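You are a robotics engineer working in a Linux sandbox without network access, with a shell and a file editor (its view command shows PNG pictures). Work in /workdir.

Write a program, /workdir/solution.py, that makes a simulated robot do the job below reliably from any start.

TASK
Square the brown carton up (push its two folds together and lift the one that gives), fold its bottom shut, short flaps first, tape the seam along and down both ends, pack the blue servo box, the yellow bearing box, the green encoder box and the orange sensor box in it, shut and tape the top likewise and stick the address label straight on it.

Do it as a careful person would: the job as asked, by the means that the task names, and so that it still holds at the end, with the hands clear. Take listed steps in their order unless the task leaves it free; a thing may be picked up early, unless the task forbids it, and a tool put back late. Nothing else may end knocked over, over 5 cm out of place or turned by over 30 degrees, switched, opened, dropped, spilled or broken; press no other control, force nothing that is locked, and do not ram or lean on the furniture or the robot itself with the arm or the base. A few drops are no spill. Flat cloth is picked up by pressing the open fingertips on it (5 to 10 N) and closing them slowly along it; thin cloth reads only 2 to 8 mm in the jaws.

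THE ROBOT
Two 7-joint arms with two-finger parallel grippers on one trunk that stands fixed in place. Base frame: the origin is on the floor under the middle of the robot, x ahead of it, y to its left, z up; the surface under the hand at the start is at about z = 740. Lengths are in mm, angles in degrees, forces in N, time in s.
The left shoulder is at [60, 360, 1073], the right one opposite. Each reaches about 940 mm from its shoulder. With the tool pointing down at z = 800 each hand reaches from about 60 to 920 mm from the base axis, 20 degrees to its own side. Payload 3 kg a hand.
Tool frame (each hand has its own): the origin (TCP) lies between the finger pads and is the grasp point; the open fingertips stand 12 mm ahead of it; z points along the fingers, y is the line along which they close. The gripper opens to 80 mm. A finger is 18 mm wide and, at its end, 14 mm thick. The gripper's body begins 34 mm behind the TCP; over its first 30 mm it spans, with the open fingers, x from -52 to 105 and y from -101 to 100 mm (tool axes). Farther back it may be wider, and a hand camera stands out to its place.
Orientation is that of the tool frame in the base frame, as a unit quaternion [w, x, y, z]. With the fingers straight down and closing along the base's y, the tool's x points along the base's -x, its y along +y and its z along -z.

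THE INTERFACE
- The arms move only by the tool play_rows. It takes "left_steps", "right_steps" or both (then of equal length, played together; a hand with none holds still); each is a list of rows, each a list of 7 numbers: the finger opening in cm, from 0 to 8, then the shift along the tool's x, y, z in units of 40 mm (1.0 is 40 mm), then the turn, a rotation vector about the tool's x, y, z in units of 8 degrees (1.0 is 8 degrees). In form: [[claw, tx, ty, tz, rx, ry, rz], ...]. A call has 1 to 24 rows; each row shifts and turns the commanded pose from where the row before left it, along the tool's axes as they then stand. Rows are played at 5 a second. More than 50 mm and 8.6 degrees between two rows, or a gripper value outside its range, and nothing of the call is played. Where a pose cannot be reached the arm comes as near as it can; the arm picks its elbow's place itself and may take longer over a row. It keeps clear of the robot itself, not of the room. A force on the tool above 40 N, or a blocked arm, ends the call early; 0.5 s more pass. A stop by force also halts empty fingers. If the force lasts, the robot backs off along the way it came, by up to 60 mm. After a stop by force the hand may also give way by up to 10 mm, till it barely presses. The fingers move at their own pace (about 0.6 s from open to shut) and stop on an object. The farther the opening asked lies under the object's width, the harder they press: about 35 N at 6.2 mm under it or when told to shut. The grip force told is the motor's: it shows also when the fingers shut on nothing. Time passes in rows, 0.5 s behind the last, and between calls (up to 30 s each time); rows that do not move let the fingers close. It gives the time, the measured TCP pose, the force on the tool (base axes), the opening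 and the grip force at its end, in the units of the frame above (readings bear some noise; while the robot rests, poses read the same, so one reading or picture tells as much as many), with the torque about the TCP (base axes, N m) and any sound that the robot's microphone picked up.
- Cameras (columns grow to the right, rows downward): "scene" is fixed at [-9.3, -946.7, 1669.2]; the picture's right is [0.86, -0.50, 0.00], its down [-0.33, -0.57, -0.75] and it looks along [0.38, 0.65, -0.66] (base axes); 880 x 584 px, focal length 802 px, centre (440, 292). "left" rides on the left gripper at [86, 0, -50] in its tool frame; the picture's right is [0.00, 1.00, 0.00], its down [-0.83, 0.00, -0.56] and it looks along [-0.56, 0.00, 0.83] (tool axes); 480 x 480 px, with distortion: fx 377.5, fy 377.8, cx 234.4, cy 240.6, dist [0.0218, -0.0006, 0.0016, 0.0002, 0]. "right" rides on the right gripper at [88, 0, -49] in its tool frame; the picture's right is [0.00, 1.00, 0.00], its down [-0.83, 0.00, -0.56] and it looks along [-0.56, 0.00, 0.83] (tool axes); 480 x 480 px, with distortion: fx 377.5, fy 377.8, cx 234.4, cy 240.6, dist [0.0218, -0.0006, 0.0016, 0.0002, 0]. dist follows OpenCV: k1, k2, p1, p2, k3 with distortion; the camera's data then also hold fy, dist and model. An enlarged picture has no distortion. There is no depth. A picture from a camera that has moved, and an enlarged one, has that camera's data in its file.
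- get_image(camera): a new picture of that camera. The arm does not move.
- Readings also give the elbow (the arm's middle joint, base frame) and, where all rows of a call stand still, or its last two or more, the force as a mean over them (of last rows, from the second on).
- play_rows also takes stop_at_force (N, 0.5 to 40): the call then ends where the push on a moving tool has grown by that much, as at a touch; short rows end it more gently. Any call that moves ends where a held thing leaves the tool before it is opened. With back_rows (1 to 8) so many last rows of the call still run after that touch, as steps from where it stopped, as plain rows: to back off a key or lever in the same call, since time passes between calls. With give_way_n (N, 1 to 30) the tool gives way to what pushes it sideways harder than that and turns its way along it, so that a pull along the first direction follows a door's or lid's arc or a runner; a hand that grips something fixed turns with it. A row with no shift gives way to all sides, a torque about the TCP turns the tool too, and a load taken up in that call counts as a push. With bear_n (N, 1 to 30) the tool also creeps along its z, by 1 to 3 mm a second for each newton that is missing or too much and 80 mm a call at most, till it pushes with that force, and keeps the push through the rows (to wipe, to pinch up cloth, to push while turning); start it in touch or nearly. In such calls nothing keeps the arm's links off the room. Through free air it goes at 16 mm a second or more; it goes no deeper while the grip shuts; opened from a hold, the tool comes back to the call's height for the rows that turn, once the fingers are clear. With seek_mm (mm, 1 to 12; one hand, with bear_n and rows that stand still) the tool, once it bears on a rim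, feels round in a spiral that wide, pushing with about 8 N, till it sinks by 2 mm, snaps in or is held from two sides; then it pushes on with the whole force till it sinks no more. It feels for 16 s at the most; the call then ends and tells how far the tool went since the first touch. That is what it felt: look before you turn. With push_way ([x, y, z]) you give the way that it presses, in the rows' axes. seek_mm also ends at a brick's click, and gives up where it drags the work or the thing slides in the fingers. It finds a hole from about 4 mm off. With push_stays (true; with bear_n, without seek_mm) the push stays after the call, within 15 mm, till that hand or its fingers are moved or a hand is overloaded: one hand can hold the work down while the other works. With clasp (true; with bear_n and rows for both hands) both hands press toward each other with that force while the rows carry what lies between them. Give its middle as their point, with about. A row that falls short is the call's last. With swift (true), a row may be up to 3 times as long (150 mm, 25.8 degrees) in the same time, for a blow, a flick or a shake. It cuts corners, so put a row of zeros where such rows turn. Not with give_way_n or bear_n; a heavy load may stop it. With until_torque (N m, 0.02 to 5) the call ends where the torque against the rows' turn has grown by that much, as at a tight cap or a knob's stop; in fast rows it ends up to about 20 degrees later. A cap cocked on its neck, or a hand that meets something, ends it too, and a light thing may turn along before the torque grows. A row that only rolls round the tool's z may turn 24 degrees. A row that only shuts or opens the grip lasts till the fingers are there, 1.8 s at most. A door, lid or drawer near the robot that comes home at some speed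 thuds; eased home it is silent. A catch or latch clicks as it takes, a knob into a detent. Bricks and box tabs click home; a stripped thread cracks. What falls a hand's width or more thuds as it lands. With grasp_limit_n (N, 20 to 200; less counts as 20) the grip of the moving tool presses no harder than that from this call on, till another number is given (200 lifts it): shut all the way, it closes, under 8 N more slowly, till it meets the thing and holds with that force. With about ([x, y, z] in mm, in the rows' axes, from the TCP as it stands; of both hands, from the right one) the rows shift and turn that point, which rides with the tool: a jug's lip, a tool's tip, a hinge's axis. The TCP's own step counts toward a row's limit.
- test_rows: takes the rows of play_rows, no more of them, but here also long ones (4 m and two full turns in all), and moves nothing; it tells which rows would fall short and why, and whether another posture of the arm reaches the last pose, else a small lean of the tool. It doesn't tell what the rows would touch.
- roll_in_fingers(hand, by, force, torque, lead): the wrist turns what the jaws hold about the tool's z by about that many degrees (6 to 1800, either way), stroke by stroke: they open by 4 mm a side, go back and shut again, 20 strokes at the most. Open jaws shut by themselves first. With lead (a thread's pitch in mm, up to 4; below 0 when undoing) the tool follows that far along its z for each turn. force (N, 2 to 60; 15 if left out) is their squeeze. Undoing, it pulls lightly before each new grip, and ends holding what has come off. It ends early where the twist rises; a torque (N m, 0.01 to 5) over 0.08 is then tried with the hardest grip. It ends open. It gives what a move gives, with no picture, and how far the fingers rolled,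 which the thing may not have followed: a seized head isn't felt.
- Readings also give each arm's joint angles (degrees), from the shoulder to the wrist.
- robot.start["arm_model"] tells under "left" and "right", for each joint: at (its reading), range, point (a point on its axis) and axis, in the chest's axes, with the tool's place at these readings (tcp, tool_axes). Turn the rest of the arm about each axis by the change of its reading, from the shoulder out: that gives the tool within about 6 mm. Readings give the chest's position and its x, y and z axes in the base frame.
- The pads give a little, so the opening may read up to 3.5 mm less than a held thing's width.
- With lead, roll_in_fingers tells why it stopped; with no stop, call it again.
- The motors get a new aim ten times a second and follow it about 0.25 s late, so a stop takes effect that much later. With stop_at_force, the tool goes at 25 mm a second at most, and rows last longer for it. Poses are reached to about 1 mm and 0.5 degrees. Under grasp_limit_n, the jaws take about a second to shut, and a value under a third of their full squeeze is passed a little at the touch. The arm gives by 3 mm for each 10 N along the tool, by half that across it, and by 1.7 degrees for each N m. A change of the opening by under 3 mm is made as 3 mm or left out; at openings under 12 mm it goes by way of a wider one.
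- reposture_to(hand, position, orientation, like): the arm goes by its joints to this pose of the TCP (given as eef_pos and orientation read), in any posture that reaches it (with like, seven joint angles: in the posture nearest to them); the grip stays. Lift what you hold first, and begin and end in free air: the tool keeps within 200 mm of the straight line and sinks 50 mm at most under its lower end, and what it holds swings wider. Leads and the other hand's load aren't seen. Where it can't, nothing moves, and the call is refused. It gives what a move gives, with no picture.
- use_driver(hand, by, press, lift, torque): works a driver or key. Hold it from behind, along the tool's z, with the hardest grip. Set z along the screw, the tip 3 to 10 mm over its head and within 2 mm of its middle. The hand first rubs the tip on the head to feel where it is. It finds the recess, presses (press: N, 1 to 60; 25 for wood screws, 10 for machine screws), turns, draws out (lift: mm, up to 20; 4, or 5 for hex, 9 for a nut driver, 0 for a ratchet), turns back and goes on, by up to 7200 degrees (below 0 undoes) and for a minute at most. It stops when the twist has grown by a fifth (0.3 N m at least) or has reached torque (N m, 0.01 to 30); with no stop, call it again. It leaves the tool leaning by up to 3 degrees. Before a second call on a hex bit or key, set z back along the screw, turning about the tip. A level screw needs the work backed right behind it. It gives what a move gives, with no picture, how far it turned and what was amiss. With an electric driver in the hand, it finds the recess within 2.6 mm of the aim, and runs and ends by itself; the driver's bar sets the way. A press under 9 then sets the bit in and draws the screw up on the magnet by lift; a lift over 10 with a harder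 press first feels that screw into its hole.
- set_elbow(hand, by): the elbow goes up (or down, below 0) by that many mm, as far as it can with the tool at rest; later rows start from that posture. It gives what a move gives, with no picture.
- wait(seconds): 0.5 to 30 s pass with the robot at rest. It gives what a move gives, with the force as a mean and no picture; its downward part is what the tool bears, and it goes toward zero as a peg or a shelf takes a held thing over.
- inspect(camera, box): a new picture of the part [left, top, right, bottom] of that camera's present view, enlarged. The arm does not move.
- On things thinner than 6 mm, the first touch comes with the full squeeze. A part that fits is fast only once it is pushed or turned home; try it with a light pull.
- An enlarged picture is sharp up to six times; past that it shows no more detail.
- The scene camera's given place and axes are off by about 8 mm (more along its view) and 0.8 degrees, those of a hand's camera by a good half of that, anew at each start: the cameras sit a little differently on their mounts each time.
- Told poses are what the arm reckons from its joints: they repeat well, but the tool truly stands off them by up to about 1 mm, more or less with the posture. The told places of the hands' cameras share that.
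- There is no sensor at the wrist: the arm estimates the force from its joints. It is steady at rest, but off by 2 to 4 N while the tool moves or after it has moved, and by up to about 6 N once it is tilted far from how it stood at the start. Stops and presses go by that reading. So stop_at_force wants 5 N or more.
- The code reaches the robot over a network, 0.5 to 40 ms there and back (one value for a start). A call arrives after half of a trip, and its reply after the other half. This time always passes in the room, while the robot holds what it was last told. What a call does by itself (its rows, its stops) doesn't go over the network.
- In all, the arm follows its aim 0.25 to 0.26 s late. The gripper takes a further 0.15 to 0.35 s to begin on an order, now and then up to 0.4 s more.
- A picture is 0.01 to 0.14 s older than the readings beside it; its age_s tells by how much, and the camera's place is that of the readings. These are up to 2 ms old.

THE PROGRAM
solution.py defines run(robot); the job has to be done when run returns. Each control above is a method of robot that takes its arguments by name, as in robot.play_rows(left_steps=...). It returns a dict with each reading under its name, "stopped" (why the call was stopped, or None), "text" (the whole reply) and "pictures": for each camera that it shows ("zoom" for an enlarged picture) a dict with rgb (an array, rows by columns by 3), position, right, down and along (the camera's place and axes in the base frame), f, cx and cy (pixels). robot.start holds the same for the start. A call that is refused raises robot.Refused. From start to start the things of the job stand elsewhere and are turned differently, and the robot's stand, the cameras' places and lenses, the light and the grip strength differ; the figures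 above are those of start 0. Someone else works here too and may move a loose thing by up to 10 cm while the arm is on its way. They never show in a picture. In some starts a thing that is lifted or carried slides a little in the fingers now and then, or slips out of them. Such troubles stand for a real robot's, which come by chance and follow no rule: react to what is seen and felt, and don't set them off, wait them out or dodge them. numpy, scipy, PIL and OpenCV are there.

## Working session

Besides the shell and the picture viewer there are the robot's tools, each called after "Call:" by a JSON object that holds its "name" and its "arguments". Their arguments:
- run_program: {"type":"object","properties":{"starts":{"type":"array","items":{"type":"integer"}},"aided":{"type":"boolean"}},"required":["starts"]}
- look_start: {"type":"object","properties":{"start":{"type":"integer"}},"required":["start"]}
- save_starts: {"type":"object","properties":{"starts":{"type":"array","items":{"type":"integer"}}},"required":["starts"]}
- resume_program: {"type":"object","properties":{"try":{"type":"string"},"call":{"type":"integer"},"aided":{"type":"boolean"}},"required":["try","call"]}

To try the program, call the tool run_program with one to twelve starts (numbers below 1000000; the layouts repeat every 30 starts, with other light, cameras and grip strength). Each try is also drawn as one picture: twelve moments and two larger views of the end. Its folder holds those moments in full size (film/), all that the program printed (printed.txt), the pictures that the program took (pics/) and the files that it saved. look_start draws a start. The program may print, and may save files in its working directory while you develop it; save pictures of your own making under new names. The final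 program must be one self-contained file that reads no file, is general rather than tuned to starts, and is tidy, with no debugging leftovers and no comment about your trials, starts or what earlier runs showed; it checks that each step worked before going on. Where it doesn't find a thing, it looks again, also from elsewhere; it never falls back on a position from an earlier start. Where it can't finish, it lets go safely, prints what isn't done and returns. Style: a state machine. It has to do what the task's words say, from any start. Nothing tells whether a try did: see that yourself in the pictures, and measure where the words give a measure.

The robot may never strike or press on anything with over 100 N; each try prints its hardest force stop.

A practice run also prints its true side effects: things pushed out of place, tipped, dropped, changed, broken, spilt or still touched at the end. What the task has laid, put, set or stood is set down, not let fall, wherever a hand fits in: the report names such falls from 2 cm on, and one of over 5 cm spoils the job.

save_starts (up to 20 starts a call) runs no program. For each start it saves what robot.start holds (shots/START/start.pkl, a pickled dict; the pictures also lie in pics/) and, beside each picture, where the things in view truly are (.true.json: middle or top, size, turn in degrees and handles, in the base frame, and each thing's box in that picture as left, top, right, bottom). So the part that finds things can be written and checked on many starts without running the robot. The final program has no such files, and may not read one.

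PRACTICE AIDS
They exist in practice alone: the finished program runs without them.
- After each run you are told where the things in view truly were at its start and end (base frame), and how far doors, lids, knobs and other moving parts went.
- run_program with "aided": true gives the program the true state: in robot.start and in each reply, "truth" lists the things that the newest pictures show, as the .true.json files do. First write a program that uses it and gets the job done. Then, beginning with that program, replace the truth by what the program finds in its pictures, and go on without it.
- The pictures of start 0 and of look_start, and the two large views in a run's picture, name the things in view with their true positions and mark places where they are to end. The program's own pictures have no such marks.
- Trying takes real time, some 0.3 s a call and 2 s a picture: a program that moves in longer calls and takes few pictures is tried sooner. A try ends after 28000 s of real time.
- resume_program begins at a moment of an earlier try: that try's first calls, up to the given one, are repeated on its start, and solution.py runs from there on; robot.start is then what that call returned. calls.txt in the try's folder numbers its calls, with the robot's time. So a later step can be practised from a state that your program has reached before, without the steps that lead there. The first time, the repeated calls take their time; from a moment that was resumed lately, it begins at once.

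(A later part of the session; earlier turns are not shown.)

Call:
{"name": "run_program", "arguments": {"starts": [2,17,20,22,24,25,26,27,28,29], "aided": true}}

```text
start 2: the program ran to its end; ended at 1239 s after 567 calls; force stops 0; side effects: none; picture: runs/065_start2/film.png
truly, at the start (base frame, mm): blue servo box middle [434.0, 182.0, 769.0], turned -94.0 degrees; brown carton inside top [379.0, -100.0, 823.0], turned -102.0 degrees; yellow bearing box middle [427.0, 88.0, 763.0], turned -94.0 degrees; green encoder box middle [348.0, 189.0, 766.0], turned -94.0 degrees; orange sensor box middle [341.0, 94.0, 767.0], turned -94.0 degrees; address label middle [558.0, 108.0, 815.0], turned -100.0 degrees; label feeder middle [603.0, 100.0, 777.0], turned -100.0 degrees; picking board middle [383.0, 141.0, 744.0], turned -94.0 degrees; brown carton left top flap middle [514.0, -97.0, 748.0], turned to 0.0 degrees (shut 90.0, open 0.0); brown carton front top flap middle [512.0, -127.0, 742.0], turned to 0.0 degrees (shut 90.0, open 0.0); brown carton back top flap middle [480.0, -284.0, 751.0], turned to 0.0 degrees (shut 90.0, open 0.0); brown carton left wall middle [428.0, -79.0, 748.0], turned to 2.0 degrees (shut 90.0, open 0.0); brown carton back wall middle [390.0, -265.0, 751.0], turned to 178.0 degrees (shut 90.0, open 0.0); brown carton right top flap middle [470.0, -312.0, 745.0], turned to -0.0 degrees (shut 90.0, open 0.0); carton leaflet middle [753.0, -222.0, 873.0], turned -101.0 degrees; red hose plug middle [447.0, 492.0, 756.0], turned 0.0 degrees
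truly, at the end (base frame, mm): brown carton middle [384.0, -132.0, 792.0], turned 39.0 degrees; address label middle [467.0, -240.0, 845.0], turned 129.0 degrees; red tape gun middle [436.0, -547.0, 769.0], turned -13.0 degrees; green hose plug middle [406.0, 492.0, 756.0], turned 0.0 degrees; blue hose plug middle [365.0, 492.0, 756.0], turned 0.0 degrees; red hose plug middle [447.0, 492.0, 756.0], turned 0.0 degrees; yellow hose plug middle [324.0, 492.0, 756.0], turned 0.0 degrees; brown carton left top flap middle [380.0, -239.0, 838.0], turned to 91.6 degrees (shut 90.0, open 0.0); brown carton back top flap middle [464.0, -226.0, 843.0], turned to 90.2 degrees (shut 90.0, open 0.0); hose board middle [380.0, 720.0, 744.0], turned -90.0 degrees; brown carton left wall middle [349.0, -265.0, 792.0], turned to 88.6 degrees (shut 90.0, open 0.0); brown carton back wall middle [489.0, -258.0, 792.0], turned to 91.4 degrees (shut 90.0, open 0.0); air test panel middle [563.0, 720.0, 761.0], turned -90.0 degrees
truly, parts that move: brown carton left top flap turns from 90 (shut) to 0 (open) degrees: 0 at the start, 0 to 154.2 on the way, 91.6 at the end; brown carton front top flap turns from 90 (shut) to 0 (open) degrees: 0 at the start, -94.6 to 90.4 on the way, 90.3 at the end; brown carton back top flap turns from 90 (shut) to 0 (open) degrees: 0 at the start, -94.2 to 90.4 on the way, 90.2 at the end; brown carton left wall turns from 90 (shut) to 0 (open) degrees: 2 at the start, 2 to 135 on the way, 88.6 at the end; brown carton back wall turns from 90 (shut) to 0 (open) degrees: 178 at the start, 45 to 178 on the way, 91.4 at the end; brown carton right top flap turns from 90 (shut) to 0 (open) degrees: -0 at the start, -0 to 153.5 on the way, 91.2 at the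 end; brown carton right wall turns from 90 (shut) to 0 (open) degrees: 2 at the start, 2 to 135 on the way, 88.6 at the end; brown carton left bottom flap turns from 90 (shut) to 0 (open) degrees: 0 at the start, 0 to 151.5 on the way, 89.7 at the end
pick_box: it is no longer where it was seen
The carton is packed, taped and labelled.

start 17: the program ran to its end; ended at 1177 s after 542 calls; force stops 0; side effects: none; picture: runs/065_start17/film.png
truly, at the start (base frame, mm): blue servo box middle [438.0, 165.0, 769.0], turned -103.0 degrees; brown carton inside top [360.0, -139.0, 823.0], turned -88.0 degrees; yellow bearing box middle [417.0, 72.0, 763.0], turned -103.0 degrees; green encoder box middle [354.0, 184.0, 766.0], turned -103.0 degrees; orange sensor box middle [333.0, 91.0, 767.0], turned -103.0 degrees; address label middle [568.0, 89.0, 815.0], turned -83.0 degrees; label feeder middle [613.0, 95.0, 777.0], turned -83.0 degrees; brown carton back top flap middle [502.0, -294.0, 751.0], turned to 0.0 degrees (shut 90.0, open 0.0); brown carton back wall middle [411.0, -297.0, 751.0], turned to 178.0 degrees (shut 90.0, open 0.0); brown carton right top flap middle [499.0, -324.0, 745.0], turned to -0.0 degrees (shut 90.0, open 0.0); brown carton right wall middle [412.0, -327.0, 745.0], turned to 2.0 degrees (shut 90.0, open 0.0); brown carton front top flap middle [496.0, -134.0, 742.0], turned to 0.0 degrees (shut 90.0, open 0.0); brown carton left top flap middle [491.0, -104.0, 748.0], turned to 0.0 degrees (shut 90.0, open 0.0); brown carton left wall middle [404.0, -107.0, 748.0], turned to 2.0 degrees (shut 90.0, open 0.0); brown carton back bottom flap middle [319.0, -300.0, 751.0], turned to 0.0 degrees (shut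 90.0, open 0.0); brown carton right bottom flap middle [324.0, -330.0, 745.0], turned to -0.0 degrees (shut 90.0, open 0.0)
truly, at the end (base frame, mm): brown carton middle [389.0, -131.0, 792.0], turned 38.0 degrees; address label middle [473.0, -238.0, 845.0], turned 129.0 degrees; red tape gun middle [434.0, -544.0, 769.0], turned 16.0 degrees; green hose plug middle [406.0, 492.0, 756.0], turned 0.0 degrees; blue hose plug middle [365.0, 492.0, 756.0], turned 0.0 degrees; red hose plug middle [447.0, 492.0, 756.0], turned 0.0 degrees; yellow hose plug middle [324.0, 492.0, 756.0], turned 0.0 degrees; brown carton left top flap middle [385.0, -237.0, 838.0], turned to 91.4 degrees (shut 90.0, open 0.0); brown carton back top flap middle [469.0, -225.0, 843.0], turned to 90.2 degrees (shut 90.0, open 0.0); hose board middle [380.0, 720.0, 744.0], turned -90.0 degrees; brown carton left wall middle [354.0, -263.0, 792.0], turned to 88.3 degrees (shut 90.0, open 0.0); brown carton back wall middle [494.0, -256.0, 792.0], turned to 91.7 degrees (shut 90.0, open 0.0); air test panel middle [563.0, 720.0, 761.0], turned -90.0 degrees
truly, parts that move: brown carton back top flap turns from 90 (shut) to 0 (open) degrees: 0 at the start, -94.7 to 90.3 on the way, 90.2 at the end; brown carton back wall turns from 90 (shut) to 0 (open) degrees: 178 at the start, 45 to 178 on the way, 91.7 at the end; brown carton right top flap turns from 90 (shut) to 0 (open) degrees: -0 at the start, -0.1 to 149.9 on the way, 90.2 at the end; brown carton right wall turns from 90 (shut) to 0 (open) degrees: 2 at the start, 2 to 135 on the way, 88.3 at the end; brown carton front top flap turns from 90 (shut) to 0 (open) degrees: 0 at the start, -94 to 90.4 on the way, 90.3 at the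 end; brown carton left top flap turns from 90 (shut) to 0 (open) degrees: 0 at the start, 0 to 153.7 on the way, 91.4 at the end; brown carton left wall turns from 90 (shut) to 0 (open) degrees: 2 at the start, 2 to 135 on the way, 88.3 at the end; brown carton back bottom flap turns from 90 (shut) to 0 (open) degrees: 0 at the start, 0 to 90.4 on the way, 90 at the end
The carton is packed, taped and labelled.

start 20: the program ran to its end; ended at 1212 s after 567 calls; force stops 0; side effects: none; picture: runs/065_start20/film.png
truly, at the start (base frame, mm): blue servo box middle [430.0, 193.0, 769.0], turned -87.0 degrees; brown carton inside top [380.0, -154.0, 823.0], turned -63.0 degrees; yellow bearing box middle [436.0, 98.0, 763.0], turned -87.0 degrees; green encoder box middle [344.0, 188.0, 766.0], turned -87.0 degrees; orange sensor box middle [350.0, 93.0, 767.0], turned -87.0 degrees; address label middle [547.0, 147.0, 815.0], turned -123.0 degrees; label feeder middle [585.0, 122.0, 777.0], turned -123.0 degrees; carton leaflet middle [758.0, -236.0, 873.0], turned -85.0 degrees; brown carton back top flap middle [573.0, -235.0, 751.0], turned to 0.0 degrees (shut 90.0, open 0.0); brown carton right top flap middle [583.0, -264.0, 745.0], turned to -0.0 degrees (shut 90.0, open 0.0); picking board middle [385.0, 145.0, 744.0], turned -87.0 degrees; brown carton back wall middle [491.0, -276.0, 751.0], turned to 178.0 degrees (shut 90.0, open 0.0); brown carton right wall middle [505.0, -303.0, 745.0], turned to 2.0 degrees (shut 90.0, open 0.0); brown carton right bottom flap middle [427.0, -343.0, 745.0], turned to -0.0 degrees (shut 90.0, open 0.0); brown carton back bottom flap middle [410.0, -317.0, 751.0], turned to 0.0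 degrees (shut 90.0, open 0.0); red tape gun middle [453.0, -515.0, 769.0], turned -8.0 degrees
truly, at the end (base frame, mm): brown carton middle [394.0, -130.0, 792.0], turned 40.0 degrees; address label middle [477.0, -235.0, 845.0], turned 130.0 degrees; red tape gun middle [454.0, -515.0, 769.0], turned -8.0 degrees; green hose plug middle [406.0, 492.0, 756.0], turned 0.0 degrees; blue hose plug middle [365.0, 492.0, 756.0], turned 0.0 degrees; red hose plug middle [447.0, 492.0, 756.0], turned 0.0 degrees; yellow hose plug middle [324.0, 492.0, 756.0], turned 0.0 degrees; brown carton left top flap middle [392.0, -238.0, 838.0], turned to 91.9 degrees (shut 90.0, open 0.0); brown carton back top flap middle [473.0, -223.0, 843.0], turned to 90.2 degrees (shut 90.0, open 0.0); hose board middle [380.0, 720.0, 744.0], turned -90.0 degrees; brown carton left wall middle [361.0, -264.0, 792.0], turned to 89.5 degrees (shut 90.0, open 0.0); brown carton back wall middle [499.0, -255.0, 792.0], turned to 90.5 degrees (shut 90.0, open 0.0); air test panel middle [563.0, 720.0, 761.0], turned -90.0 degrees
truly, parts that move: brown carton back top flap turns from 90 (shut) to 0 (open) degrees: 0 at the start, -94.2 to 90.3 on the way, 90.2 at the end; brown carton right top flap turns from 90 (shut) to 0 (open) degrees: -0 at the start, -0.1 to 148.7 on the way, 90.4 at the end; brown carton back wall turns from 90 (shut) to 0 (open) degrees: 178 at the start, 45 to 178 on the way, 90.5 at the end; brown carton right wall turns from 90 (shut) to 0 (open) degrees: 2 at the start, 2 to 135 on the way, 89.5 at the end; brown carton right bottom flap turns from 90 (shut) to 0 (open) degrees: -0 at the start, -0 to 151.7 on the way, 89.7 at the end; brown carton back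 bottom flap turns from 90 (shut) to 0 (open) degrees: 0 at the start, -0.2 to 90.3 on the way, 90 at the end; brown carton left top flap turns from 90 (shut) to 0 (open) degrees: 0 at the start, 0 to 154.9 on the way, 91.9 at the end; brown carton front top flap turns from 90 (shut) to 0 (open) degrees: 0 at the start, -94 to 90.4 on the way, 90.3 at the end
pick_box: it is no longer where it was seen
The carton is packed, taped and labelled.

start 22: the program ran to its end; ended at 1308 s after 618 calls; force stops 0; side effects: none; picture: runs/065_start22/film.png
truly, at the start (base frame, mm): blue servo box middle [430.0, 195.0, 769.0], turned -84.0 degrees; brown carton inside top [446.0, -135.0, 823.0], turned -114.0 degrees; yellow bearing box middle [440.0, 101.0, 763.0], turned -84.0 degrees; green encoder box middle [345.0, 186.0, 766.0], turned -84.0 degrees; orange sensor box middle [355.0, 91.0, 767.0], turned -84.0 degrees; address label middle [525.0, 99.0, 815.0], turned -93.0 degrees; label feeder middle [570.0, 97.0, 777.0], turned -93.0 degrees; picking board middle [387.0, 145.0, 744.0], turned -84.0 degrees; brown carton back top flap middle [507.0, -336.0, 751.0], turned to 0.0 degrees (shut 90.0, open 0.0); brown carton back wall middle [423.0, -299.0, 751.0], turned to 178.0 degrees (shut 90.0, open 0.0); brown carton right top flap middle [491.0, -362.0, 745.0], turned to -0.0 degrees (shut 90.0, open 0.0); brown carton right wall middle [411.0, -327.0, 745.0], turned to 2.0 degrees (shut 90.0, open 0.0); brown carton front top flap middle [571.0, -189.0, 742.0], turned to 0.0 degrees (shut 90.0, open 0.0); brown carton left top flap middle [579.0, -160.0, 748.0], turned to 0.0 degrees (shut 90.0, open 0.0); carton leaflet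 middle [773.0, -215.0, 873.0], turned -92.0 degrees; brown carton left wall middle [499.0, -125.0, 748.0], turned to 2.0 degrees (shut 90.0, open 0.0)
truly, at the end (base frame, mm): brown carton middle [386.0, -130.0, 792.0], turned 40.0 degrees; address label middle [470.0, -236.0, 845.0], turned 131.0 degrees; red tape gun middle [454.0, -554.0, 769.0], turned -2.0 degrees; green hose plug middle [406.0, 492.0, 756.0], turned 0.0 degrees; blue hose plug middle [365.0, 492.0, 756.0], turned 0.0 degrees; red hose plug middle [447.0, 492.0, 756.0], turned 0.0 degrees; yellow hose plug middle [324.0, 492.0, 756.0], turned 0.0 degrees; brown carton left top flap middle [385.0, -238.0, 838.0], turned to 91.7 degrees (shut 90.0, open 0.0); brown carton back top flap middle [466.0, -223.0, 843.0], turned to 90.2 degrees (shut 90.0, open 0.0); hose board middle [380.0, 720.0, 744.0], turned -90.0 degrees; brown carton left wall middle [354.0, -265.0, 792.0], turned to 89.7 degrees (shut 90.0, open 0.0); brown carton back wall middle [493.0, -254.0, 792.0], turned to 90.3 degrees (shut 90.0, open 0.0); air test panel middle [563.0, 720.0, 761.0], turned -90.0 degrees
truly, parts that move: brown carton back top flap turns from 90 (shut) to 0 (open) degrees: 0 at the start, -94.7 to 90.4 on the way, 90.2 at the end; brown carton back wall turns from 90 (shut) to 0 (open) degrees: 178 at the start, 45 to 178 on the way, 90.3 at the end; brown carton right top flap turns from 90 (shut) to 0 (open) degrees: -0 at the start, -0.3 to 149.5 on the way, 90.7 at the end; brown carton right wall turns from 90 (shut) to 0 (open) degrees: 2 at the start, 2 to 135 on the way, 89.7 at the end; brown carton front top flap turns from 90 (shut) to 0 (open) degrees: 0 at the start, -93.6 to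 90.4 on the way, 90.3 at the end; brown carton left top flap turns from 90 (shut) to 0 (open) degrees: 0 at the start, 0 to 154.4 on the way, 91.7 at the end; brown carton left wall turns from 90 (shut) to 0 (open) degrees: 2 at the start, 2 to 135 on the way, 89.7 at the end; brown carton back bottom flap turns from 90 (shut) to 0 (open) degrees: 0 at the start, 0 to 90.4 on the way, 90 at the end
pick_box: stopped in row 4 (right hand): the held thing left the tool; the commanded pose is now the measured one
pick_box: something is in the way of the fingers
The carton is packed, taped and labelled.

start 24: the program ran to its end; ended at 1224 s after 567 calls; force stops 0; side effects: none; picture: runs/065_start24/film.png
truly, at the start (base frame, mm): blue servo box middle [416.0, 183.0, 769.0], turned -80.0 degrees; brown carton inside top [406.0, -133.0, 823.0], turned -100.0 degrees; yellow bearing box middle [432.0, 89.0, 763.0], turned -80.0 degrees; green encoder box middle [331.0, 169.0, 766.0], turned -80.0 degrees; orange sensor box middle [347.0, 75.0, 767.0], turned -80.0 degrees; address label middle [561.0, 134.0, 815.0], turned -101.0 degrees; brown carton back top flap middle [514.0, -313.0, 751.0], turned to 0.0 degrees (shut 90.0, open 0.0); label feeder middle [605.0, 126.0, 777.0], turned -101.0 degrees; brown carton right top flap middle [505.0, -342.0, 745.0], turned to -0.0 degrees (shut 90.0, open 0.0); brown carton front top flap middle [540.0, -155.0, 742.0], turned to 0.0 degrees (shut 90.0, open 0.0); brown carton back wall middle [424.0, -298.0, 751.0], turned to 178.0 degrees (shut 90.0, open 0.0); brown carton left top flap middle [541.0, -125.0, 748.0], turned to 0.0 degrees (shut 90.0, open 0.0); brown carton right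 wall middle [419.0, -328.0, 745.0], turned to 2.0 degrees (shut 90.0, open 0.0); carton leaflet middle [794.0, -182.0, 873.0], turned -88.0 degrees; picking board middle [376.0, 131.0, 744.0], turned -80.0 degrees; brown carton left wall middle [455.0, -111.0, 748.0], turned to 2.0 degrees (shut 90.0, open 0.0)
truly, at the end (base frame, mm): brown carton middle [390.0, -133.0, 792.0], turned 40.0 degrees; address label middle [473.0, -235.0, 845.0], turned 130.0 degrees; red tape gun middle [464.0, -521.0, 769.0], turned 1.0 degrees; green hose plug middle [406.0, 492.0, 756.0], turned 0.0 degrees; blue hose plug middle [365.0, 492.0, 756.0], turned 0.0 degrees; red hose plug middle [447.0, 492.0, 756.0], turned 0.0 degrees; yellow hose plug middle [324.0, 492.0, 756.0], turned 0.0 degrees; brown carton left top flap middle [388.0, -241.0, 837.0], turned to 93.4 degrees (shut 90.0, open 0.0); brown carton back top flap middle [469.0, -227.0, 843.0], turned to 90.3 degrees (shut 90.0, open 0.0); hose board middle [380.0, 720.0, 744.0], turned -90.0 degrees; brown carton left wall middle [357.0, -267.0, 792.0], turned to 89.4 degrees (shut 90.0, open 0.0); brown carton back wall middle [495.0, -258.0, 792.0], turned to 90.6 degrees (shut 90.0, open 0.0); air test panel middle [563.0, 720.0, 761.0], turned -90.0 degrees
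truly, parts that move: brown carton back top flap turns from 90 (shut) to 0 (open) degrees: 0 at the start, -94 to 90.4 on the way, 90.3 at the end; brown carton right top flap turns from 90 (shut) to 0 (open) degrees: -0 at the start, -0 to 152.1 on the way, 91.9 at the end; brown carton front top flap turns from 90 (shut) to 0 (open) degrees: 0 at the start, -93.8 to 90.5 on the way, 90.4 at the end; brown carton back wall turns from 90 (shut) to 0 (open) degrees: 178 at the start, 45 to 178 on the way, 90.6 at the end; brown carton left top flap turns from 90 (shut) to 0 (open) degrees: 0 at the start, 0 to 157 on the way, 93.4 at the end; brown carton right wall turns from 90 (shut) to 0 (open) degrees: 2 at the start, 2 to 135 on the way, 89.4 at the end; brown carton left wall turns from 90 (shut) to 0 (open) degrees: 2 at the start, 2 to 135 on the way, 89.4 at the end; brown carton left bottom flap turns from 90 (shut) to 0 (open) degrees: 0 at the start, 0 to 151.2 on the way, 89.7 at the end
pick_box: it is no longer where it was seen
The carton is packed, taped and labelled.

start 25: the program ran to its end; ended at 1217 s after 553 calls; force stops 0; side effects: none; picture: runs/065_start25/film.png
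truly, at the start (base frame, mm): blue servo box middle [454.0, 164.0, 769.0], turned -104.0 degrees; brown carton inside top [376.0, -114.0, 823.0], turned -106.0 degrees; yellow bearing box middle [432.0, 71.0, 763.0], turned -104.0 degrees; green encoder box middle [370.0, 184.0, 766.0], turned -104.0 degrees; orange sensor box middle [348.0, 92.0, 767.0], turned -104.0 degrees; address label middle [575.0, 108.0, 815.0], turned -85.0 degrees; label feeder middle [620.0, 112.0, 777.0], turned -85.0 degrees; brown carton back top flap middle [464.0, -304.0, 751.0], turned to 0.0 degrees (shut 90.0, open 0.0); brown carton front top flap middle [507.0, -150.0, 742.0], turned to 0.0 degrees (shut 90.0, open 0.0); brown carton left top flap middle [512.0, -120.0, 748.0], turned to 0.0 degrees (shut 90.0, open 0.0); brown carton back wall middle [376.0, -280.0, 751.0], turned to 178.0 degrees (shut 90.0, open 0.0); brown carton left wall middle [427.0, -97.0, 748.0], turned to 2.0 degrees (shut 90.0, open 0.0); picking board middle [397.0, 131.0, 744.0], turned -104.0 degrees; carton leaflet middle [788.0, -193.0, 873.0], turned -96.0 degrees; brown carton back bottom flap middle [288.0, -255.0, 751.0], turned to 0.0 degrees (shut 90.0, open 0.0); brown carton left bottom flap middle [343.0, -73.0, 748.0], turned to 0.0 degrees (shut 90.0, open 0.0)
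truly, at the end (base frame, mm): brown carton middle [392.0, -129.0, 792.0], turned 38.0 degrees; address label middle [474.0, -233.0, 845.0], turned 128.0 degrees; red tape gun middle [446.0, -554.0, 769.0], turned -18.0 degrees; green hose plug middle [406.0, 492.0, 756.0], turned 0.0 degrees; blue hose plug middle [365.0, 492.0, 756.0], turned 0.0 degrees; red hose plug middle [447.0, 492.0, 756.0], turned 0.0 degrees; brown carton left top flap middle [388.0, -235.0, 839.0], turned to 90.0 degrees (shut 90.0, open 0.0); hose board middle [380.0, 720.0, 744.0], turned -90.0 degrees; brown carton back top flap middle [471.0, -223.0, 843.0], turned to 90.2 degrees (shut 90.0, open 0.0); brown carton left wall middle [357.0, -261.0, 792.0], turned to 88.4 degrees (shut 90.0, open 0.0); brown carton back wall middle [497.0, -255.0, 792.0], turned to 91.6 degrees (shut 90.0, open 0.0); air test panel middle [563.0, 720.0, 761.0], turned -90.0 degrees
truly, parts that move: brown carton back top flap turns from 90 (shut) to 0 (open) degrees: 0 at the start, -94.5 to 90.3 on the way, 90.2 at the end; brown carton front top flap turns from 90 (shut) to 0 (open) degrees: 0 at the start, -93.6 to 90.3 on the way, 90.3 at the end; brown carton left top flap turns from 90 (shut) to 0 (open) degrees: 0 at the start, 0 to 149.3 on the way, 90 at the end; brown carton back wall turns from 90 (shut) to 0 (open) degrees: 178 at the start, 45 to 178 on the way, 91.6 at the end; brown carton left wall turns from 90 (shut) to 0 (open) degrees: 2 at the start, 2 to 135 on the way, 88.4 at the end; brown carton back bottom flap turns from 90 (shut) to 0 (open) degrees: 0 at the start, 0 to 90.5 on the way, 90 at the end; brown carton left bottom flap turns from 90 (shut) to 0 (open) degrees: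 0 at the start, 0 to 153.3 on the way, 89.7 at the end; brown carton front bottom flap turns from 90 (shut) to 0 (open) degrees: 0 at the start, 0 to 90.4 on the way, 90 at the end
The carton is packed, taped and labelled.

start 26: the program ran to its end; ended at 449 s after 217 calls; force stops 0; side effects: none; picture: runs/065_start26/film.png
truly, at the start (base frame, mm): blue servo box middle [426.0, 167.0, 769.0], turned -77.0 degrees; brown carton inside top [394.0, -157.0, 823.0], turned -77.0 degrees; yellow bearing box middle [447.0, 74.0, 763.0], turned -77.0 degrees; green encoder box middle [342.0, 148.0, 766.0], turned -77.0 degrees; orange sensor box middle [363.0, 55.0, 767.0], turned -77.0 degrees; address label middle [583.0, 122.0, 815.0], turned -76.0 degrees; label feeder middle [627.0, 133.0, 777.0], turned -76.0 degrees; picking board middle [389.0, 112.0, 744.0], turned -77.0 degrees; carton leaflet middle [735.0, -181.0, 873.0], turned -80.0 degrees; brown carton back top flap middle [562.0, -283.0, 751.0], turned to 0.0 degrees (shut 90.0, open 0.0); brown carton right top flap middle [565.0, -313.0, 745.0], turned to -0.0 degrees (shut 90.0, open 0.0); brown carton back wall middle [473.0, -303.0, 751.0], turned to 178.0 degrees (shut 90.0, open 0.0); brown carton right wall middle [480.0, -333.0, 745.0], turned to 2.0 degrees (shut 90.0, open 0.0); red hose plug middle [447.0, 492.0, 756.0], turned 0.0 degrees; brown carton left top flap middle [516.0, -99.0, 748.0], turned to 0.0 degrees (shut 90.0, open 0.0); green hose plug middle [406.0, 492.0, 756.0], turned 0.0 degrees
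truly, at the end (base frame, mm): brown carton middle [387.0, -138.0, 871.0], turned -140.0 degrees; blue servo box middle [426.0, 167.0, 769.0], turned -77.0 degrees; brown carton inside top [440.0, -201.0, 916.0], turned -140.0 degrees; yellow bearing box middle [447.0, 74.0, 763.0], turned -77.0 degrees; green encoder box middle [342.0, 148.0, 766.0], turned -77.0 degrees; orange sensor box middle [363.0, 55.0, 767.0], turned -77.0 degrees; address label middle [583.0, 122.0, 815.0], turned -76.0 degrees; brown carton back bottom flap middle [471.0, -240.0, 947.0], turned to 51.6 degrees (shut 90.0, open 0.0); brown carton right bottom flap middle [385.0, -248.0, 918.0], turned to 90.8 degrees (shut 90.0, open 0.0); red tape gun middle [463.0, -546.0, 769.0], turned -15.0 degrees; brown carton right wall middle [354.0, -274.0, 871.0], turned to 89.0 degrees (shut 90.0, open 0.0); brown carton back wall middle [491.0, -265.0, 871.0], turned to 91.0 degrees (shut 90.0, open 0.0); green hose plug middle [406.0, 492.0, 756.0], turned 0.0 degrees; blue hose plug middle [365.0, 492.0, 756.0], turned 0.0 degrees; red hose plug middle [447.0, 492.0, 756.0], turned 0.0 degrees; yellow hose plug middle [324.0, 492.0, 756.0], turned 0.0 degrees
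truly, parts that move: brown carton back top flap turns from 90 (shut) to 0 (open) degrees: 0 at the start, -0.2 to 0.5 on the way, 0.5 at the end; brown carton right top flap turns from 90 (shut) to 0 (open) degrees: -0 at the start, -0 to -0 on the way, 0 at the end; brown carton back wall turns from 90 (shut) to 0 (open) degrees: 178 at the start, 45 to 178 on the way, 91 at the end; brown carton right wall turns from 90 (shut) to 0 (open) degrees: 2 at the start, 2 to 135 on the way, 89 at the end; brown carton left top flap turns from 90 (shut) to 0 (open) degrees: 0 at the start, 0 to 0 on the way, -0 at the end; brown carton front top flap turns from 90 (shut) to 0 (open) degrees: 0 at the start, 0 to 0.8 on the way, 0.4 at the end; brown carton back bottom flap turns from 90 (shut) to 0 (open) degrees: 0 at the start, 0 to 90.3 on the way, 51.6 at the end; brown carton right bottom flap turns from 90 (shut) to 0 (open) degrees: -0 at the start, -0 to 152 on the way, 90.8 at the end
take_gun: it is no longer where it was seen
take_gun: it is no longer where it was seen
take_gun: it is no longer where it was seen
take_gun: it is no longer where it was seen
take_gun: it is no longer where it was seen
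Gave up at 'take_gun'. Not done: shutting and taping the bottom, packing the green box, packing the blue box, packing the orange box, packing the yellow box, shutting and taping the top, the label.

start 27: the program ran to its end; ended at 1187 s after 542 calls; force stops 0; side effects: none; picture: runs/065_start27/film.png
truly, at the start (base frame, mm): blue servo box middle [443.0, 193.0, 769.0], turned -101.0 degrees; brown carton inside top [399.0, -107.0, 823.0], turned -77.0 degrees; yellow bearing box middle [425.0, 99.0, 763.0], turned -101.0 degrees; green encoder box middle [358.0, 209.0, 766.0], turned -101.0 degrees; orange sensor box middle [341.0, 116.0, 767.0], turned -101.0 degrees; address label middle [543.0, 125.0, 815.0], turned -87.0 degrees; carton leaflet middle [720.0, -189.0, 873.0], turned -85.0 degrees; brown carton back top flap middle [567.0, -233.0, 751.0], turned to 0.0 degrees (shut 90.0, open 0.0); brown carton right top flap middle [570.0, -263.0, 745.0], turned to -0.0 degrees (shut 90.0, open 0.0); brown carton back wall middle [478.0, -253.0, 751.0], turned to 178.0 degrees (shut 90.0, open 0.0); brown carton right wall middle [484.0, -283.0, 745.0], turned to 2.0 degrees (shut 90.0, open 0.0); label feeder middle [588.0, 127.0, 777.0], turned -87.0 degrees; brown carton back bottom flap middle [389.0, -273.0, 751.0], turned to 0.0 degrees (shut 90.0, open 0.0); brown carton front top flap middle [532.0, -77.0, 742.0], turned to 0.0 degrees (shut 90.0, open 0.0); brown carton right bottom flap middle [399.0, -302.0, 745.0], turned to -0.0 degrees (shut 90.0, open 0.0); brown carton left top flap middle [521.0, -48.0, 748.0], turned to 0.0 degrees (shut 90.0, open 0.0)
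truly, at the end (base frame, mm): brown carton middle [385.0, -136.0, 792.0], turned 39.0 degrees; address label middle [470.0, -243.0, 845.0], turned 130.0 degrees; red tape gun middle [432.0, -560.0, 769.0], turned -1.0 degrees; green hose plug middle [406.0, 492.0, 756.0], turned 0.0 degrees; blue hose plug middle [365.0, 492.0, 756.0], turned 0.0 degrees; red hose plug middle [447.0, 492.0, 756.0], turned 0.0 degrees; yellow hose plug middle [324.0, 492.0, 756.0], turned 0.0 degrees; brown carton left top flap middle [382.0, -244.0, 839.0], turned to 90.5 degrees (shut 90.0, open 0.0); brown carton back top flap middle [464.0, -230.0, 843.0], turned to 90.2 degrees (shut 90.0, open 0.0); hose board middle [380.0, 720.0, 744.0], turned -90.0 degrees; brown carton left wall middle [351.0, -270.0, 792.0], turned to 89.5 degrees (shut 90.0, open 0.0); brown carton back wall middle [490.0, -262.0, 792.0], turned to 90.5 degrees (shut 90.0, open 0.0); air test panel middle [563.0, 720.0, 761.0], turned -90.0 degrees; brown carton front top flap middle [411.0, -168.0, 843.0], turned to 90.3 degrees (shut 90.0, open 0.0)
truly, parts that move: brown carton back top flap turns from 90 (shut) to 0 (open) degrees: 0 at the start, -94.5 to 90.3 on the way, 90.2 at the end; brown carton right top flap turns from 90 (shut) to 0 (open) degrees: -0 at the start, -0.3 to 151.8 on the way, 90.1 at the end; brown carton back wall turns from 90 (shut) to 0 (open) degrees: 178 at the start, 45 to 178 on the way, 90.5 at the end; brown carton right wall turns from 90 (shut) to 0 (open) degrees: 2 at the start, 2 to 135 on the way, 89.5 at the end; brown carton back bottom flap turns from 90 (shut) to 0 (open) degrees: 0 at the start, 0 to 90.4 on the way, 90 at the end; brown carton front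 top flap turns from 90 (shut) to 0 (open) degrees: 0 at the start, -93.6 to 90.3 on the way, 90.3 at the end; brown carton right bottom flap turns from 90 (shut) to 0 (open) degrees: -0 at the start, -0 to 153 on the way, 89.7 at the end; brown carton left top flap turns from 90 (shut) to 0 (open) degrees: 0 at the start, 0 to 152.2 on the way, 90.5 at the end
The carton is packed, taped and labelled.

start 28: the program ran to its end; ended at 1739 s after 822 calls; force stops 0; side effects: none; picture: runs/065_start28/film.png
truly, at the start (base frame, mm): blue servo box middle [435.0, 170.0, 769.0], turned -94.0 degrees; brown carton inside top [370.0, -119.0, 823.0], turned -82.0 degrees; yellow bearing box middle [428.0, 75.0, 763.0], turned -94.0 degrees; green encoder box middle [349.0, 176.0, 766.0], turned -94.0 degrees; orange sensor box middle [342.0, 81.0, 767.0], turned -94.0 degrees; address label middle [532.0, 117.0, 815.0], turned -100.0 degrees; brown carton back top flap middle [526.0, -260.0, 751.0], turned to 0.0 degrees (shut 90.0, open 0.0); brown carton front top flap middle [504.0, -101.0, 742.0], turned to 0.0 degrees (shut 90.0, open 0.0); brown carton left top flap middle [497.0, -72.0, 748.0], turned to 0.0 degrees (shut 90.0, open 0.0); brown carton back wall middle [435.0, -272.0, 751.0], turned to 178.0 degrees (shut 90.0, open 0.0); brown carton left wall middle [410.0, -83.0, 748.0], turned to 2.0 degrees (shut 90.0, open 0.0); label feeder middle [577.0, 109.0, 777.0], turned -100.0 degrees; brown carton right top flap middle [526.0, -290.0, 745.0], turned to -0.0 degrees (shut 90.0, open 0.0); brown carton right wall middle [439.0, -302.0, 745.0], turned to 2.0 degrees (shut 90.0, open 0.0); brown carton back bottom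 flap middle [344.0, -284.0, 751.0], turned to 0.0 degrees (shut 90.0, open 0.0); brown carton front bottom flap middle [323.0, -125.0, 742.0], turned to 0.0 degrees (shut 90.0, open 0.0)
truly, at the end (base frame, mm): brown carton middle [395.0, -131.0, 792.0], turned 41.0 degrees; address label middle [480.0, -233.0, 845.0], turned 131.0 degrees; red tape gun middle [443.0, -560.0, 769.0], turned 20.0 degrees; green hose plug middle [406.0, 492.0, 756.0], turned 0.0 degrees; blue hose plug middle [365.0, 492.0, 756.0], turned 0.0 degrees; red hose plug middle [447.0, 492.0, 756.0], turned 0.0 degrees; yellow hose plug middle [324.0, 492.0, 756.0], turned 0.0 degrees; brown carton left top flap middle [395.0, -239.0, 837.0], turned to 93.7 degrees (shut 90.0, open 0.0); hose board middle [380.0, 720.0, 744.0], turned -90.0 degrees; brown carton back top flap middle [476.0, -224.0, 843.0], turned to 90.3 degrees (shut 90.0, open 0.0); brown carton left wall middle [364.0, -266.0, 792.0], turned to 89.7 degrees (shut 90.0, open 0.0); brown carton back wall middle [502.0, -255.0, 792.0], turned to 90.3 degrees (shut 90.0, open 0.0); air test panel middle [563.0, 720.0, 761.0], turned -90.0 degrees
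truly, parts that move: brown carton back top flap turns from 90 (shut) to 0 (open) degrees: 0 at the start, -94 to 90.4 on the way, 90.3 at the end; brown carton front top flap turns from 90 (shut) to 0 (open) degrees: 0 at the start, -93.1 to 90.5 on the way, 90.4 at the end; brown carton left top flap turns from 90 (shut) to 0 (open) degrees: 0 at the start, 0 to 157.6 on the way, 93.7 at the end; brown carton back wall turns from 90 (shut) to 0 (open) degrees: 178 at the start, 45 to 178 on the way, 90.3 at the end; brown carton left wall turns from 90 (shut) to 0 (open) degrees: 2 at the start, 2 to 135 on the way, 89.7 at the end; brown carton right top flap turns from 90 (shut) to 0 (open) degrees: -0 at the start, -0.1 to 151.3 on the way, 92.2 at the end; brown carton right wall turns from 90 (shut) to 0 (open) degrees: 2 at the start, 2 to 135 on the way, 89.7 at the end; brown carton back bottom flap turns from 90 (shut) to 0 (open) degrees: 0 at the start, 0 to 90.3 on the way, 90 at the end
check_tape: the tape falls short
check_tape: the tape falls short
check_tape: the tape falls short
check_tape: the tape falls short
check_tape: the tape falls short
The carton is packed, taped and labelled.

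start 29: the program ran to its end; ended at 746 s after 354 calls; force stops 0; side effects: none; picture: runs/065_start29/film.png
truly, at the start (base frame, mm): blue servo box middle [439.0, 174.0, 769.0], turned -98.0 degrees; brown carton inside top [366.0, -135.0, 823.0], turned -89.0 degrees; yellow bearing box middle [425.0, 80.0, 763.0], turned -98.0 degrees; green encoder box middle [353.0, 186.0, 766.0], turned -98.0 degrees; orange sensor box middle [340.0, 92.0, 767.0], turned -98.0 degrees; address label middle [549.0, 90.0, 815.0], turned -77.0 degrees; label feeder middle [593.0, 100.0, 777.0], turned -77.0 degrees; brown carton back top flap middle [504.0, -294.0, 751.0], turned to 0.0 degrees (shut 90.0, open 0.0); brown carton front top flap middle [502.0, -134.0, 742.0], turned to 0.0 degrees (shut 90.0, open 0.0); brown carton left top flap middle [498.0, -104.0, 748.0], turned to 0.0 degrees (shut 90.0, open 0.0); brown carton back wall middle [412.0, -295.0, 751.0], turned to 178.0 degrees (shut 90.0, open 0.0); brown carton right top flap middle [500.0, -324.0, 745.0], turned to -0.0 degrees (shut 90.0, open 0.0); brown carton left wall middle [410.0, -105.0, 748.0], turned to 2.0 degrees (shut 90.0, open 0.0); brown carton right wall middle [413.0, -325.0, 745.0], turned to 2.0 degrees (shut 90.0, open 0.0); carton leaflet middle [756.0, -238.0, 873.0], turned -101.0 degrees; brown carton back bottom flap middle [321.0, -296.0, 751.0], turned to 0.0 degrees (shut 90.0, open 0.0)
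truly, at the end (base frame, mm): brown carton middle [355.0, -175.0, 871.0], turned -135.0 degrees; blue servo box middle [439.0, 174.0, 769.0], turned -98.0 degrees; brown carton inside top [412.0, -233.0, 916.0], turned -135.0 degrees; yellow bearing box middle [425.0, 80.0, 763.0], turned -98.0 degrees; green encoder box middle [353.0, 186.0, 766.0], turned -98.0 degrees; orange sensor box middle [340.0, 92.0, 767.0], turned -98.0 degrees; address label middle [549.0, 90.0, 815.0], turned -77.0 degrees; brown carton right bottom flap middle [361.0, -287.0, 917.0], turned to 92.1 degrees (shut 90.0, open 0.0); brown carton back bottom flap middle [437.0, -267.0, 922.0], turned to 90.1 degrees (shut 90.0, open 0.0); brown carton back wall middle [466.0, -296.0, 871.0], turned to 92.2 degrees (shut 90.0, open 0.0); brown carton right wall middle [331.0, -314.0, 871.0], turned to 87.8 degrees (shut 90.0, open 0.0); red tape gun middle [438.0, -548.0, 769.0], turned -3.0 degrees; green hose plug middle [406.0, 492.0, 756.0], turned 0.0 degrees; blue hose plug middle [365.0, 492.0, 756.0], turned 0.0 degrees; red hose plug middle [447.0, 492.0, 756.0], turned 0.0 degrees; brown carton front bottom flap middle [383.0, -204.0, 922.0], turned to 90.3 degrees (shut 90.0, open 0.0)
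truly, parts that move: brown carton back top flap turns from 90 (shut) to 0 (open) degrees: 0 at the start, -0.2 to 1.8 on the way, 1.1 at the end; brown carton front top flap turns from 90 (shut) to 0 (open) degrees: 0 at the start, -0.9 to 1.1 on the way, -0 at the end; brown carton left top flap turns from 90 (shut) to 0 (open) degrees: 0 at the start, 0 to 0 on the way, -0 at the end; brown carton back wall turns from 90 (shut) to 0 (open) degrees: 178 at the start, 45 to 178 on the way, 92.2 at the end; brown carton right top flap turns from 90 (shut) to 0 (open) degrees: -0 at the start, -0 to -0 on the way, 0 at the end; brown carton left wall turns from 90 (shut) to 0 (open) degrees: 2 at the start, 2 to 135 on the way, 87.8 at the end; brown carton right wall turns from 90 (shut) to 0 (open) degrees: 2 at the start, 2 to 135 on the way, 87.8 at the end; brown carton back bottom flap turns from 90 (shut) to 0 (open) degrees: 0 at the start, 0 to 90.3 on the way, 90.1 at the end
check_tape: the tape falls short
check_tape: the tape falls short
check_tape: the tape falls short
tape: it found no way there; nothing moved
check_tape: the tape falls short
tape: it found no way there; nothing moved
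check_tape: the tape falls short
Gave up at 'take_gun'. Not done: shutting and taping the bottom, packing the green box, packing the blue box, packing the orange box, packing the yellow box, shutting and taping the top, the label.
```

```bash
cd /workdir && cat sq.py t12.py && python3 sq.py 065; python3 t12.py 065; grep -n "GUN\|CLOSE" runs/065_start26/log.txt | head -20
```

```text
# sq.py RUN : states of each try beyond the usual ones
import re,glob,sys
from collections import Counter
USUAL=dict(calibrate=1,slide_flat=1,square=1,stand_bottom_up=1,fold_both_short_flaps=1,steer=2,fold_long_flaps=2,take_gun=2,tape=2,return_gun=2,check_tape=2,swing=1,stand_upright=2,spread_long_flaps=1,count_boxes=5,pick_box=4,stow_box=4,fold_short_flap=2,check_label=2,take_label=1,stick_label=1,recover=1,withdraw=1,survey=99)
for d in sorted(glob.glob('runs/'+sys.argv[1]+'*')):
    L=open(d+'/log.txt').read().split('\n'); c=Counter(l.split()[2] for l in L if l.startswith('== #'))
    gf=[l.split(' gf ')[1].split()[0] for l in L if 'take_gun' in l and ' gf ' in l][:1]
    print(d[9:],'gf',*gf,' '.join('%s:%d'%(k,v) for k,v in c.items() if v>USUAL.get(k,0)),'| tape',' '.join('ok' if '#' in l and '.' not in l.split()[-1] else l.split()[-1] for l in L if l.startswith('  TAPE') and len(l.split()[-1])==8))
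# t12.py RUN : forces at the near wall for each tape pass, with the check that followed
import re,glob,sys,numpy as np
for d in sorted(glob.glob('runs/'+sys.argv[1]+'*')):
    L=open(d+'/log.txt').read().split('\n'); idx=[i for i,l in enumerate(L) if re.match(r'== #\d+ tape ',l)]
    for i in idx:
        pre=[l for l in L[:i] if l.startswith('  CARTON')][-1]; g=[l for l in L[:i] if l.startswith('  GUN')][-1]
        m=re.match(r'  CARTON v\d+ seen ([a-z ]+?) (\S+) (-\S+) h(\S+) s.*? \| true [a-z ]+? (\S+) (-\S+) h(\S+)',pre)
        if not m: m=re.match(r'  CARTON v\d+ seen ([a-z ]+?) (\S+) (-\S+) h(\S+)',pre)
        h=np.radians(float(m[4])); t=-np.array([np.cos(h),np.sin(h),0])
        ce=(np.array([float(m[2])-float(m[5]),float(m[3])-float(m[6]),0])@t) if m.lastindex>4 else 0
        n=[float(x) for x in re.findall(r'-?\d+\.\d*',g)]; ge=n[0]-n[5] if len(n)>6 else 0
        j=next(k for k in range(i+1,len(L)) if L[k].startswith('== #')); F=[]; snd=''
        for l in L[i:j]:
            if 'heard' in l: snd+='S' if 'snap' in l else ''; 
            if ' roll:' in l: f=np.array([float(x) for x in l.split(' F [')[1].split(']')[0].split()]); F.append('%4.1f/%4.1f%s'%(f@t,f[2],snd or ' ')); snd=''
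        k=next((k for k in range(j,len(L)) if re.match(r'== #\d+ (tape|swing|check_label) ',L[k])),len(L))
        print(d[14:].rjust(3),m[1][:3],'c%4.1f g%4.1f'%(ce,ge),' '.join(F[1:]),*[l.split()[-1] for l in L[j:k] if l.startswith('  TAPE')][3:])
start17 gf 28.8  | tape ok ok ok ok
start2 gf 21.9 count_boxes:6 pick_box:5 recover:2 | tape ok ok ok ok
start20 gf 28.6 count_boxes:6 pick_box:5 recover:2 | tape ok ok ok ok
start22 gf 32.1 count_boxes:7 pick_box:6 recover:3 | tape ok ok ok ok
start24 gf 33.9 count_boxes:6 pick_box:5 recover:2 | tape ok ok ok ok
start25 gf 44.0 fold_both_short_flaps:2 | tape ok ok ok ok
start26 gf take_gun:5 recover:6 | tape 
start27 gf 37.8  | tape ok ok ok ok
start28 gf 38.9 take_gun:7 tape:7 return_gun:7 check_tape:7 | tape ok ####.... ok ####.... ok ####.... ok ........ ok ok ok .......# ok ok
start29 gf 30.5 take_gun:5 tape:5 return_gun:5 check_tape:5 recover:3 | tape ok #....... ok #....... ok ##...... ok #....... ok ........
 17 bot c 0.4 g-0.7 -1.0/-3.2  -2.2/-3.9   0.3/ 8.1   0.7/ 8.1   2.4/ 4.1   8.0/-3.6   9.4/-2.2   3.6/-2.9   3.2/-2.9  ########
 17 upr c 0.2 g 0.7 -2.4/-2.6  -4.1/-4.6   1.3/ 8.0   1.4/ 5.3   2.5/ 1.7   5.3/-2.8  11.8/-3.3S  3.7/-5.1   2.0/-4.0  ########
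  2 bot c 1.6 g-1.8 -4.1/-2.8  -1.7/-4.0   0.1/ 6.5  -0.0/ 6.0   1.9/ 4.8   2.9/-2.3  10.3/-1.8   2.8/-2.1   2.9/-1.9  ########
  2 upr c 1.9 g-0.8 -3.2/-2.4  -2.1/-4.8  -0.1/ 7.7   2.3/ 4.5   2.2/ 0.7   5.8/-1.0  11.3/ 0.2S  2.1/-3.5   4.5/-3.2  ########
 20 bot c-0.8 g 1.1 -7.6/-2.4  -7.1/-3.3  -3.3/ 7.2  -3.3/ 5.8  -1.3/ 4.0   3.7/-2.8   7.4/-2.2  -0.9/-3.2  -2.9/-3.5  ########
 20 upr c-0.8 g 1.3 -5.9/-4.2  -7.5/-3.4  -3.4/ 8.1  -3.8/ 8.1  -3.0/ 4.6   4.6/-1.9   9.0/-1.3S -0.7/-3.0  -1.7/-2.5  ########
 22 bot c-0.7 g 1.3 -8.2/-4.0  -7.1/-5.2  -3.6/ 5.4  -3.6/ 6.0  -3.7/ 3.6   3.1/-4.1   9.2/-2.5  -2.2/-5.3  -0.5/-5.5  ########
 22 upr c-0.1 g 1.2 -8.5/-3.1  -7.2/-5.7  -3.5/ 5.4  -2.9/ 5.4  -2.5/ 3.6   3.9/-1.8   8.3/-2.6S -2.1/-5.1  -0.6/-5.7  ########
 24 bot c 0.1 g 0.2 -6.0/-3.5  -7.0/-2.8  -1.1/ 8.3  -1.4/ 6.4  -1.9/ 5.7   4.5/-1.8   9.6/-2.3  -0.1/-3.8   0.1/-4.8  ########
 24 upr c 0.2 g 0.0 -5.9/-2.8  -5.5/-3.0  -1.4/ 6.6  -0.6/ 5.7   0.0/ 6.9   5.2/-1.9   8.7/-2.5S -0.1/-2.2  -0.2/-3.3  ########
 25 bot c-1.5 g 2.1 -8.3/-6.0  -8.6/-7.0  -2.9/ 1.7  -1.3/ 3.8  -1.5/ 2.7   1.7/-4.2   5.8/-4.7  -2.0/-5.7  -2.0/-7.1  ########
 25 upr c-1.1 g 1.9 -7.6/-7.2  -8.4/-5.8  -3.1/ 0.5  -2.9/ 3.5  -0.9/ 2.4   3.9/-5.0   9.4/-5.7S -2.6/-7.0  -1.9/-7.2  ########
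 27 bot c-0.4 g 1.9 -8.1/-3.1  -7.2/-4.9  -2.3/ 3.7  -0.4/ 8.5  -3.4/ 4.4  -0.3/-3.0   6.6/-2.9  -1.4/-4.3   0.2/-4.4  ########
 27 upr c-0.1 g 1.6 -9.5/-2.4  -7.1/-3.7  -4.7/ 6.7  -3.7/ 6.6  -3.7/ 6.4   3.1/-1.0   8.8/-1.3S -2.8/-5.1  -1.0/-4.6  ########
 28 bot c-4.4 g-0.6 -6.1/-4.2  -6.6/-4.9  -4.1/ 6.5  -2.7/ 5.6  -1.8/ 3.7   5.6/ 5.5  15.5/ 6.2  -2.5/-4.8  -1.5/-4.4S ####....
 28 bot c-3.7 g 0.0 -6.9/-4.0  -7.2/-5.3  -3.6/ 5.7  -2.8/ 4.7  -3.2/ 2.7   1.5/ 5.1  15.4/ 8.7  -2.6/-4.3  -2.0/-3.2S ####....
 28 bot c-4.8 g-0.6 -4.0/-4.3  -6.1/-5.1  -3.8/ 3.7  -2.6/ 3.2  -3.4/ 2.3   2.0/ 4.4  13.7/ 7.8  -2.2/-4.2  -1.7/-4.6S ####....
 28 bot c-4.6 g 0.7 -6.0/-2.8  -7.5/-4.8  -3.4/ 4.4  -2.5/ 5.6  -2.3/ 3.3   4.9/ 5.5  15.0/10.7  -2.5/-4.1  -1.0/-5.1  ........
 28 bot c 2.4 g-0.3 -8.4/-4.4  -8.2/-4.9  -3.2/ 8.4  -3.8/ 5.5  -2.6/ 3.4  -2.7/-4.7   5.9/-2.2  -1.1/-4.3  -1.0/-4.9  ########
 28 upr c-3.5 g-1.2 -6.5/-4.6  -6.8/-4.8  -1.8/ 7.9  -3.1/ 6.4  -1.6/ 4.4   3.2/ 5.1   4.2/ 7.8   3.3/ 0.4  -0.4/-4.8S .......#
 28 upr c 0.3 g 1.5 -7.3/-4.5  -7.4/-3.1  -1.2/ 1.2  -2.7/ 3.5  -3.0/ 1.5   4.1/-3.8   8.9/-3.1S  0.1/-4.2  -1.5/-4.5  ########
 29 bot c 2.5 g-3.4 -9.0/-0.7  -6.8/-4.6  -8.0/ 6.8  -2.0/ 5.8  -1.9/ 5.8   6.6/ 7.4  12.1/ 8.7  -2.2/-3.8   0.1/-2.5  #.......
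 29 bot c 1.6 g-3.4 -8.6/ 0.1  -6.5/-1.7  -8.0/ 7.1  -3.7/ 6.7  -3.4/ 4.4   6.8/10.1  11.7/ 9.1  -2.3/-2.5  -0.2/-1.2  #.......
 29 bot c 3.1 g-3.1 -8.7/-0.6  -5.9/-2.9  -6.8/ 6.3  -2.6/ 9.5S -3.4/ 3.4  -1.7/ 7.1  -1.0/ 8.3  -2.3/ 4.4  -0.8/-0.5  ##......
 29 bot c 1.7 g-4.2  #.......
 29 bot c 3.4 g-3.2  ........
135:  GUN v24 [ 374.3 -540.   769. ] h-14.6 tilt 0 0.71 | true (array([ 373.5, -540.1,  769. ]), -15.0, 0)
138:  CLOSE v25 [ 374.3 -540.   769. ] h-14.6 tilt 0 -> [ 404.3 -551.   769. ] h-19.4 tilt 0
157:  GUN v29 [ 373.9 -540.1  769. ] h-14.7 tilt 0 0.72 | true (array([ 373.5, -540.1,  769. ]), -15.0, 0)
160:  CLOSE v30 [ 373.9 -540.1  769. ] h-14.7 tilt 0 -> [ 403.5 -550.5  769. ] h-19.5 tilt 0
179:  GUN v34 [ 374.3 -540.1  769. ] h-14.6 tilt 0 0.72 | true (array([ 373.5, -540.1,  769. ]), -15.0, 0)
182:  CLOSE v35 [ 374.3 -540.1  769. ] h-14.6 tilt 0 -> [ 407.9 -548.5  769. ] h-16.1 tilt 0
201:  GUN v39 [ 374.2 -540.1  769. ] h-14.6 tilt 0 0.72 | true (array([ 373.5, -540.1,  769. ]), -15.0, 0)
204:  CLOSE v40 [ 374.2 -540.1  769. ] h-14.6 tilt 0 -> [ 407.8 -551.1  769. ] h-17.1 tilt 0
223:  GUN v44 [ 373.9 -540.1  769. ] h-14.6 tilt 0 0.73 | true (array([ 373.5, -540.1,  769. ]), -15.0, 0)
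226:  CLOSE v45 [ 373.9 -540.1  769. ] h-14.6 tilt 0 -> [ 388.5 -544.7  769. ] h-15.5 tilt 0
```

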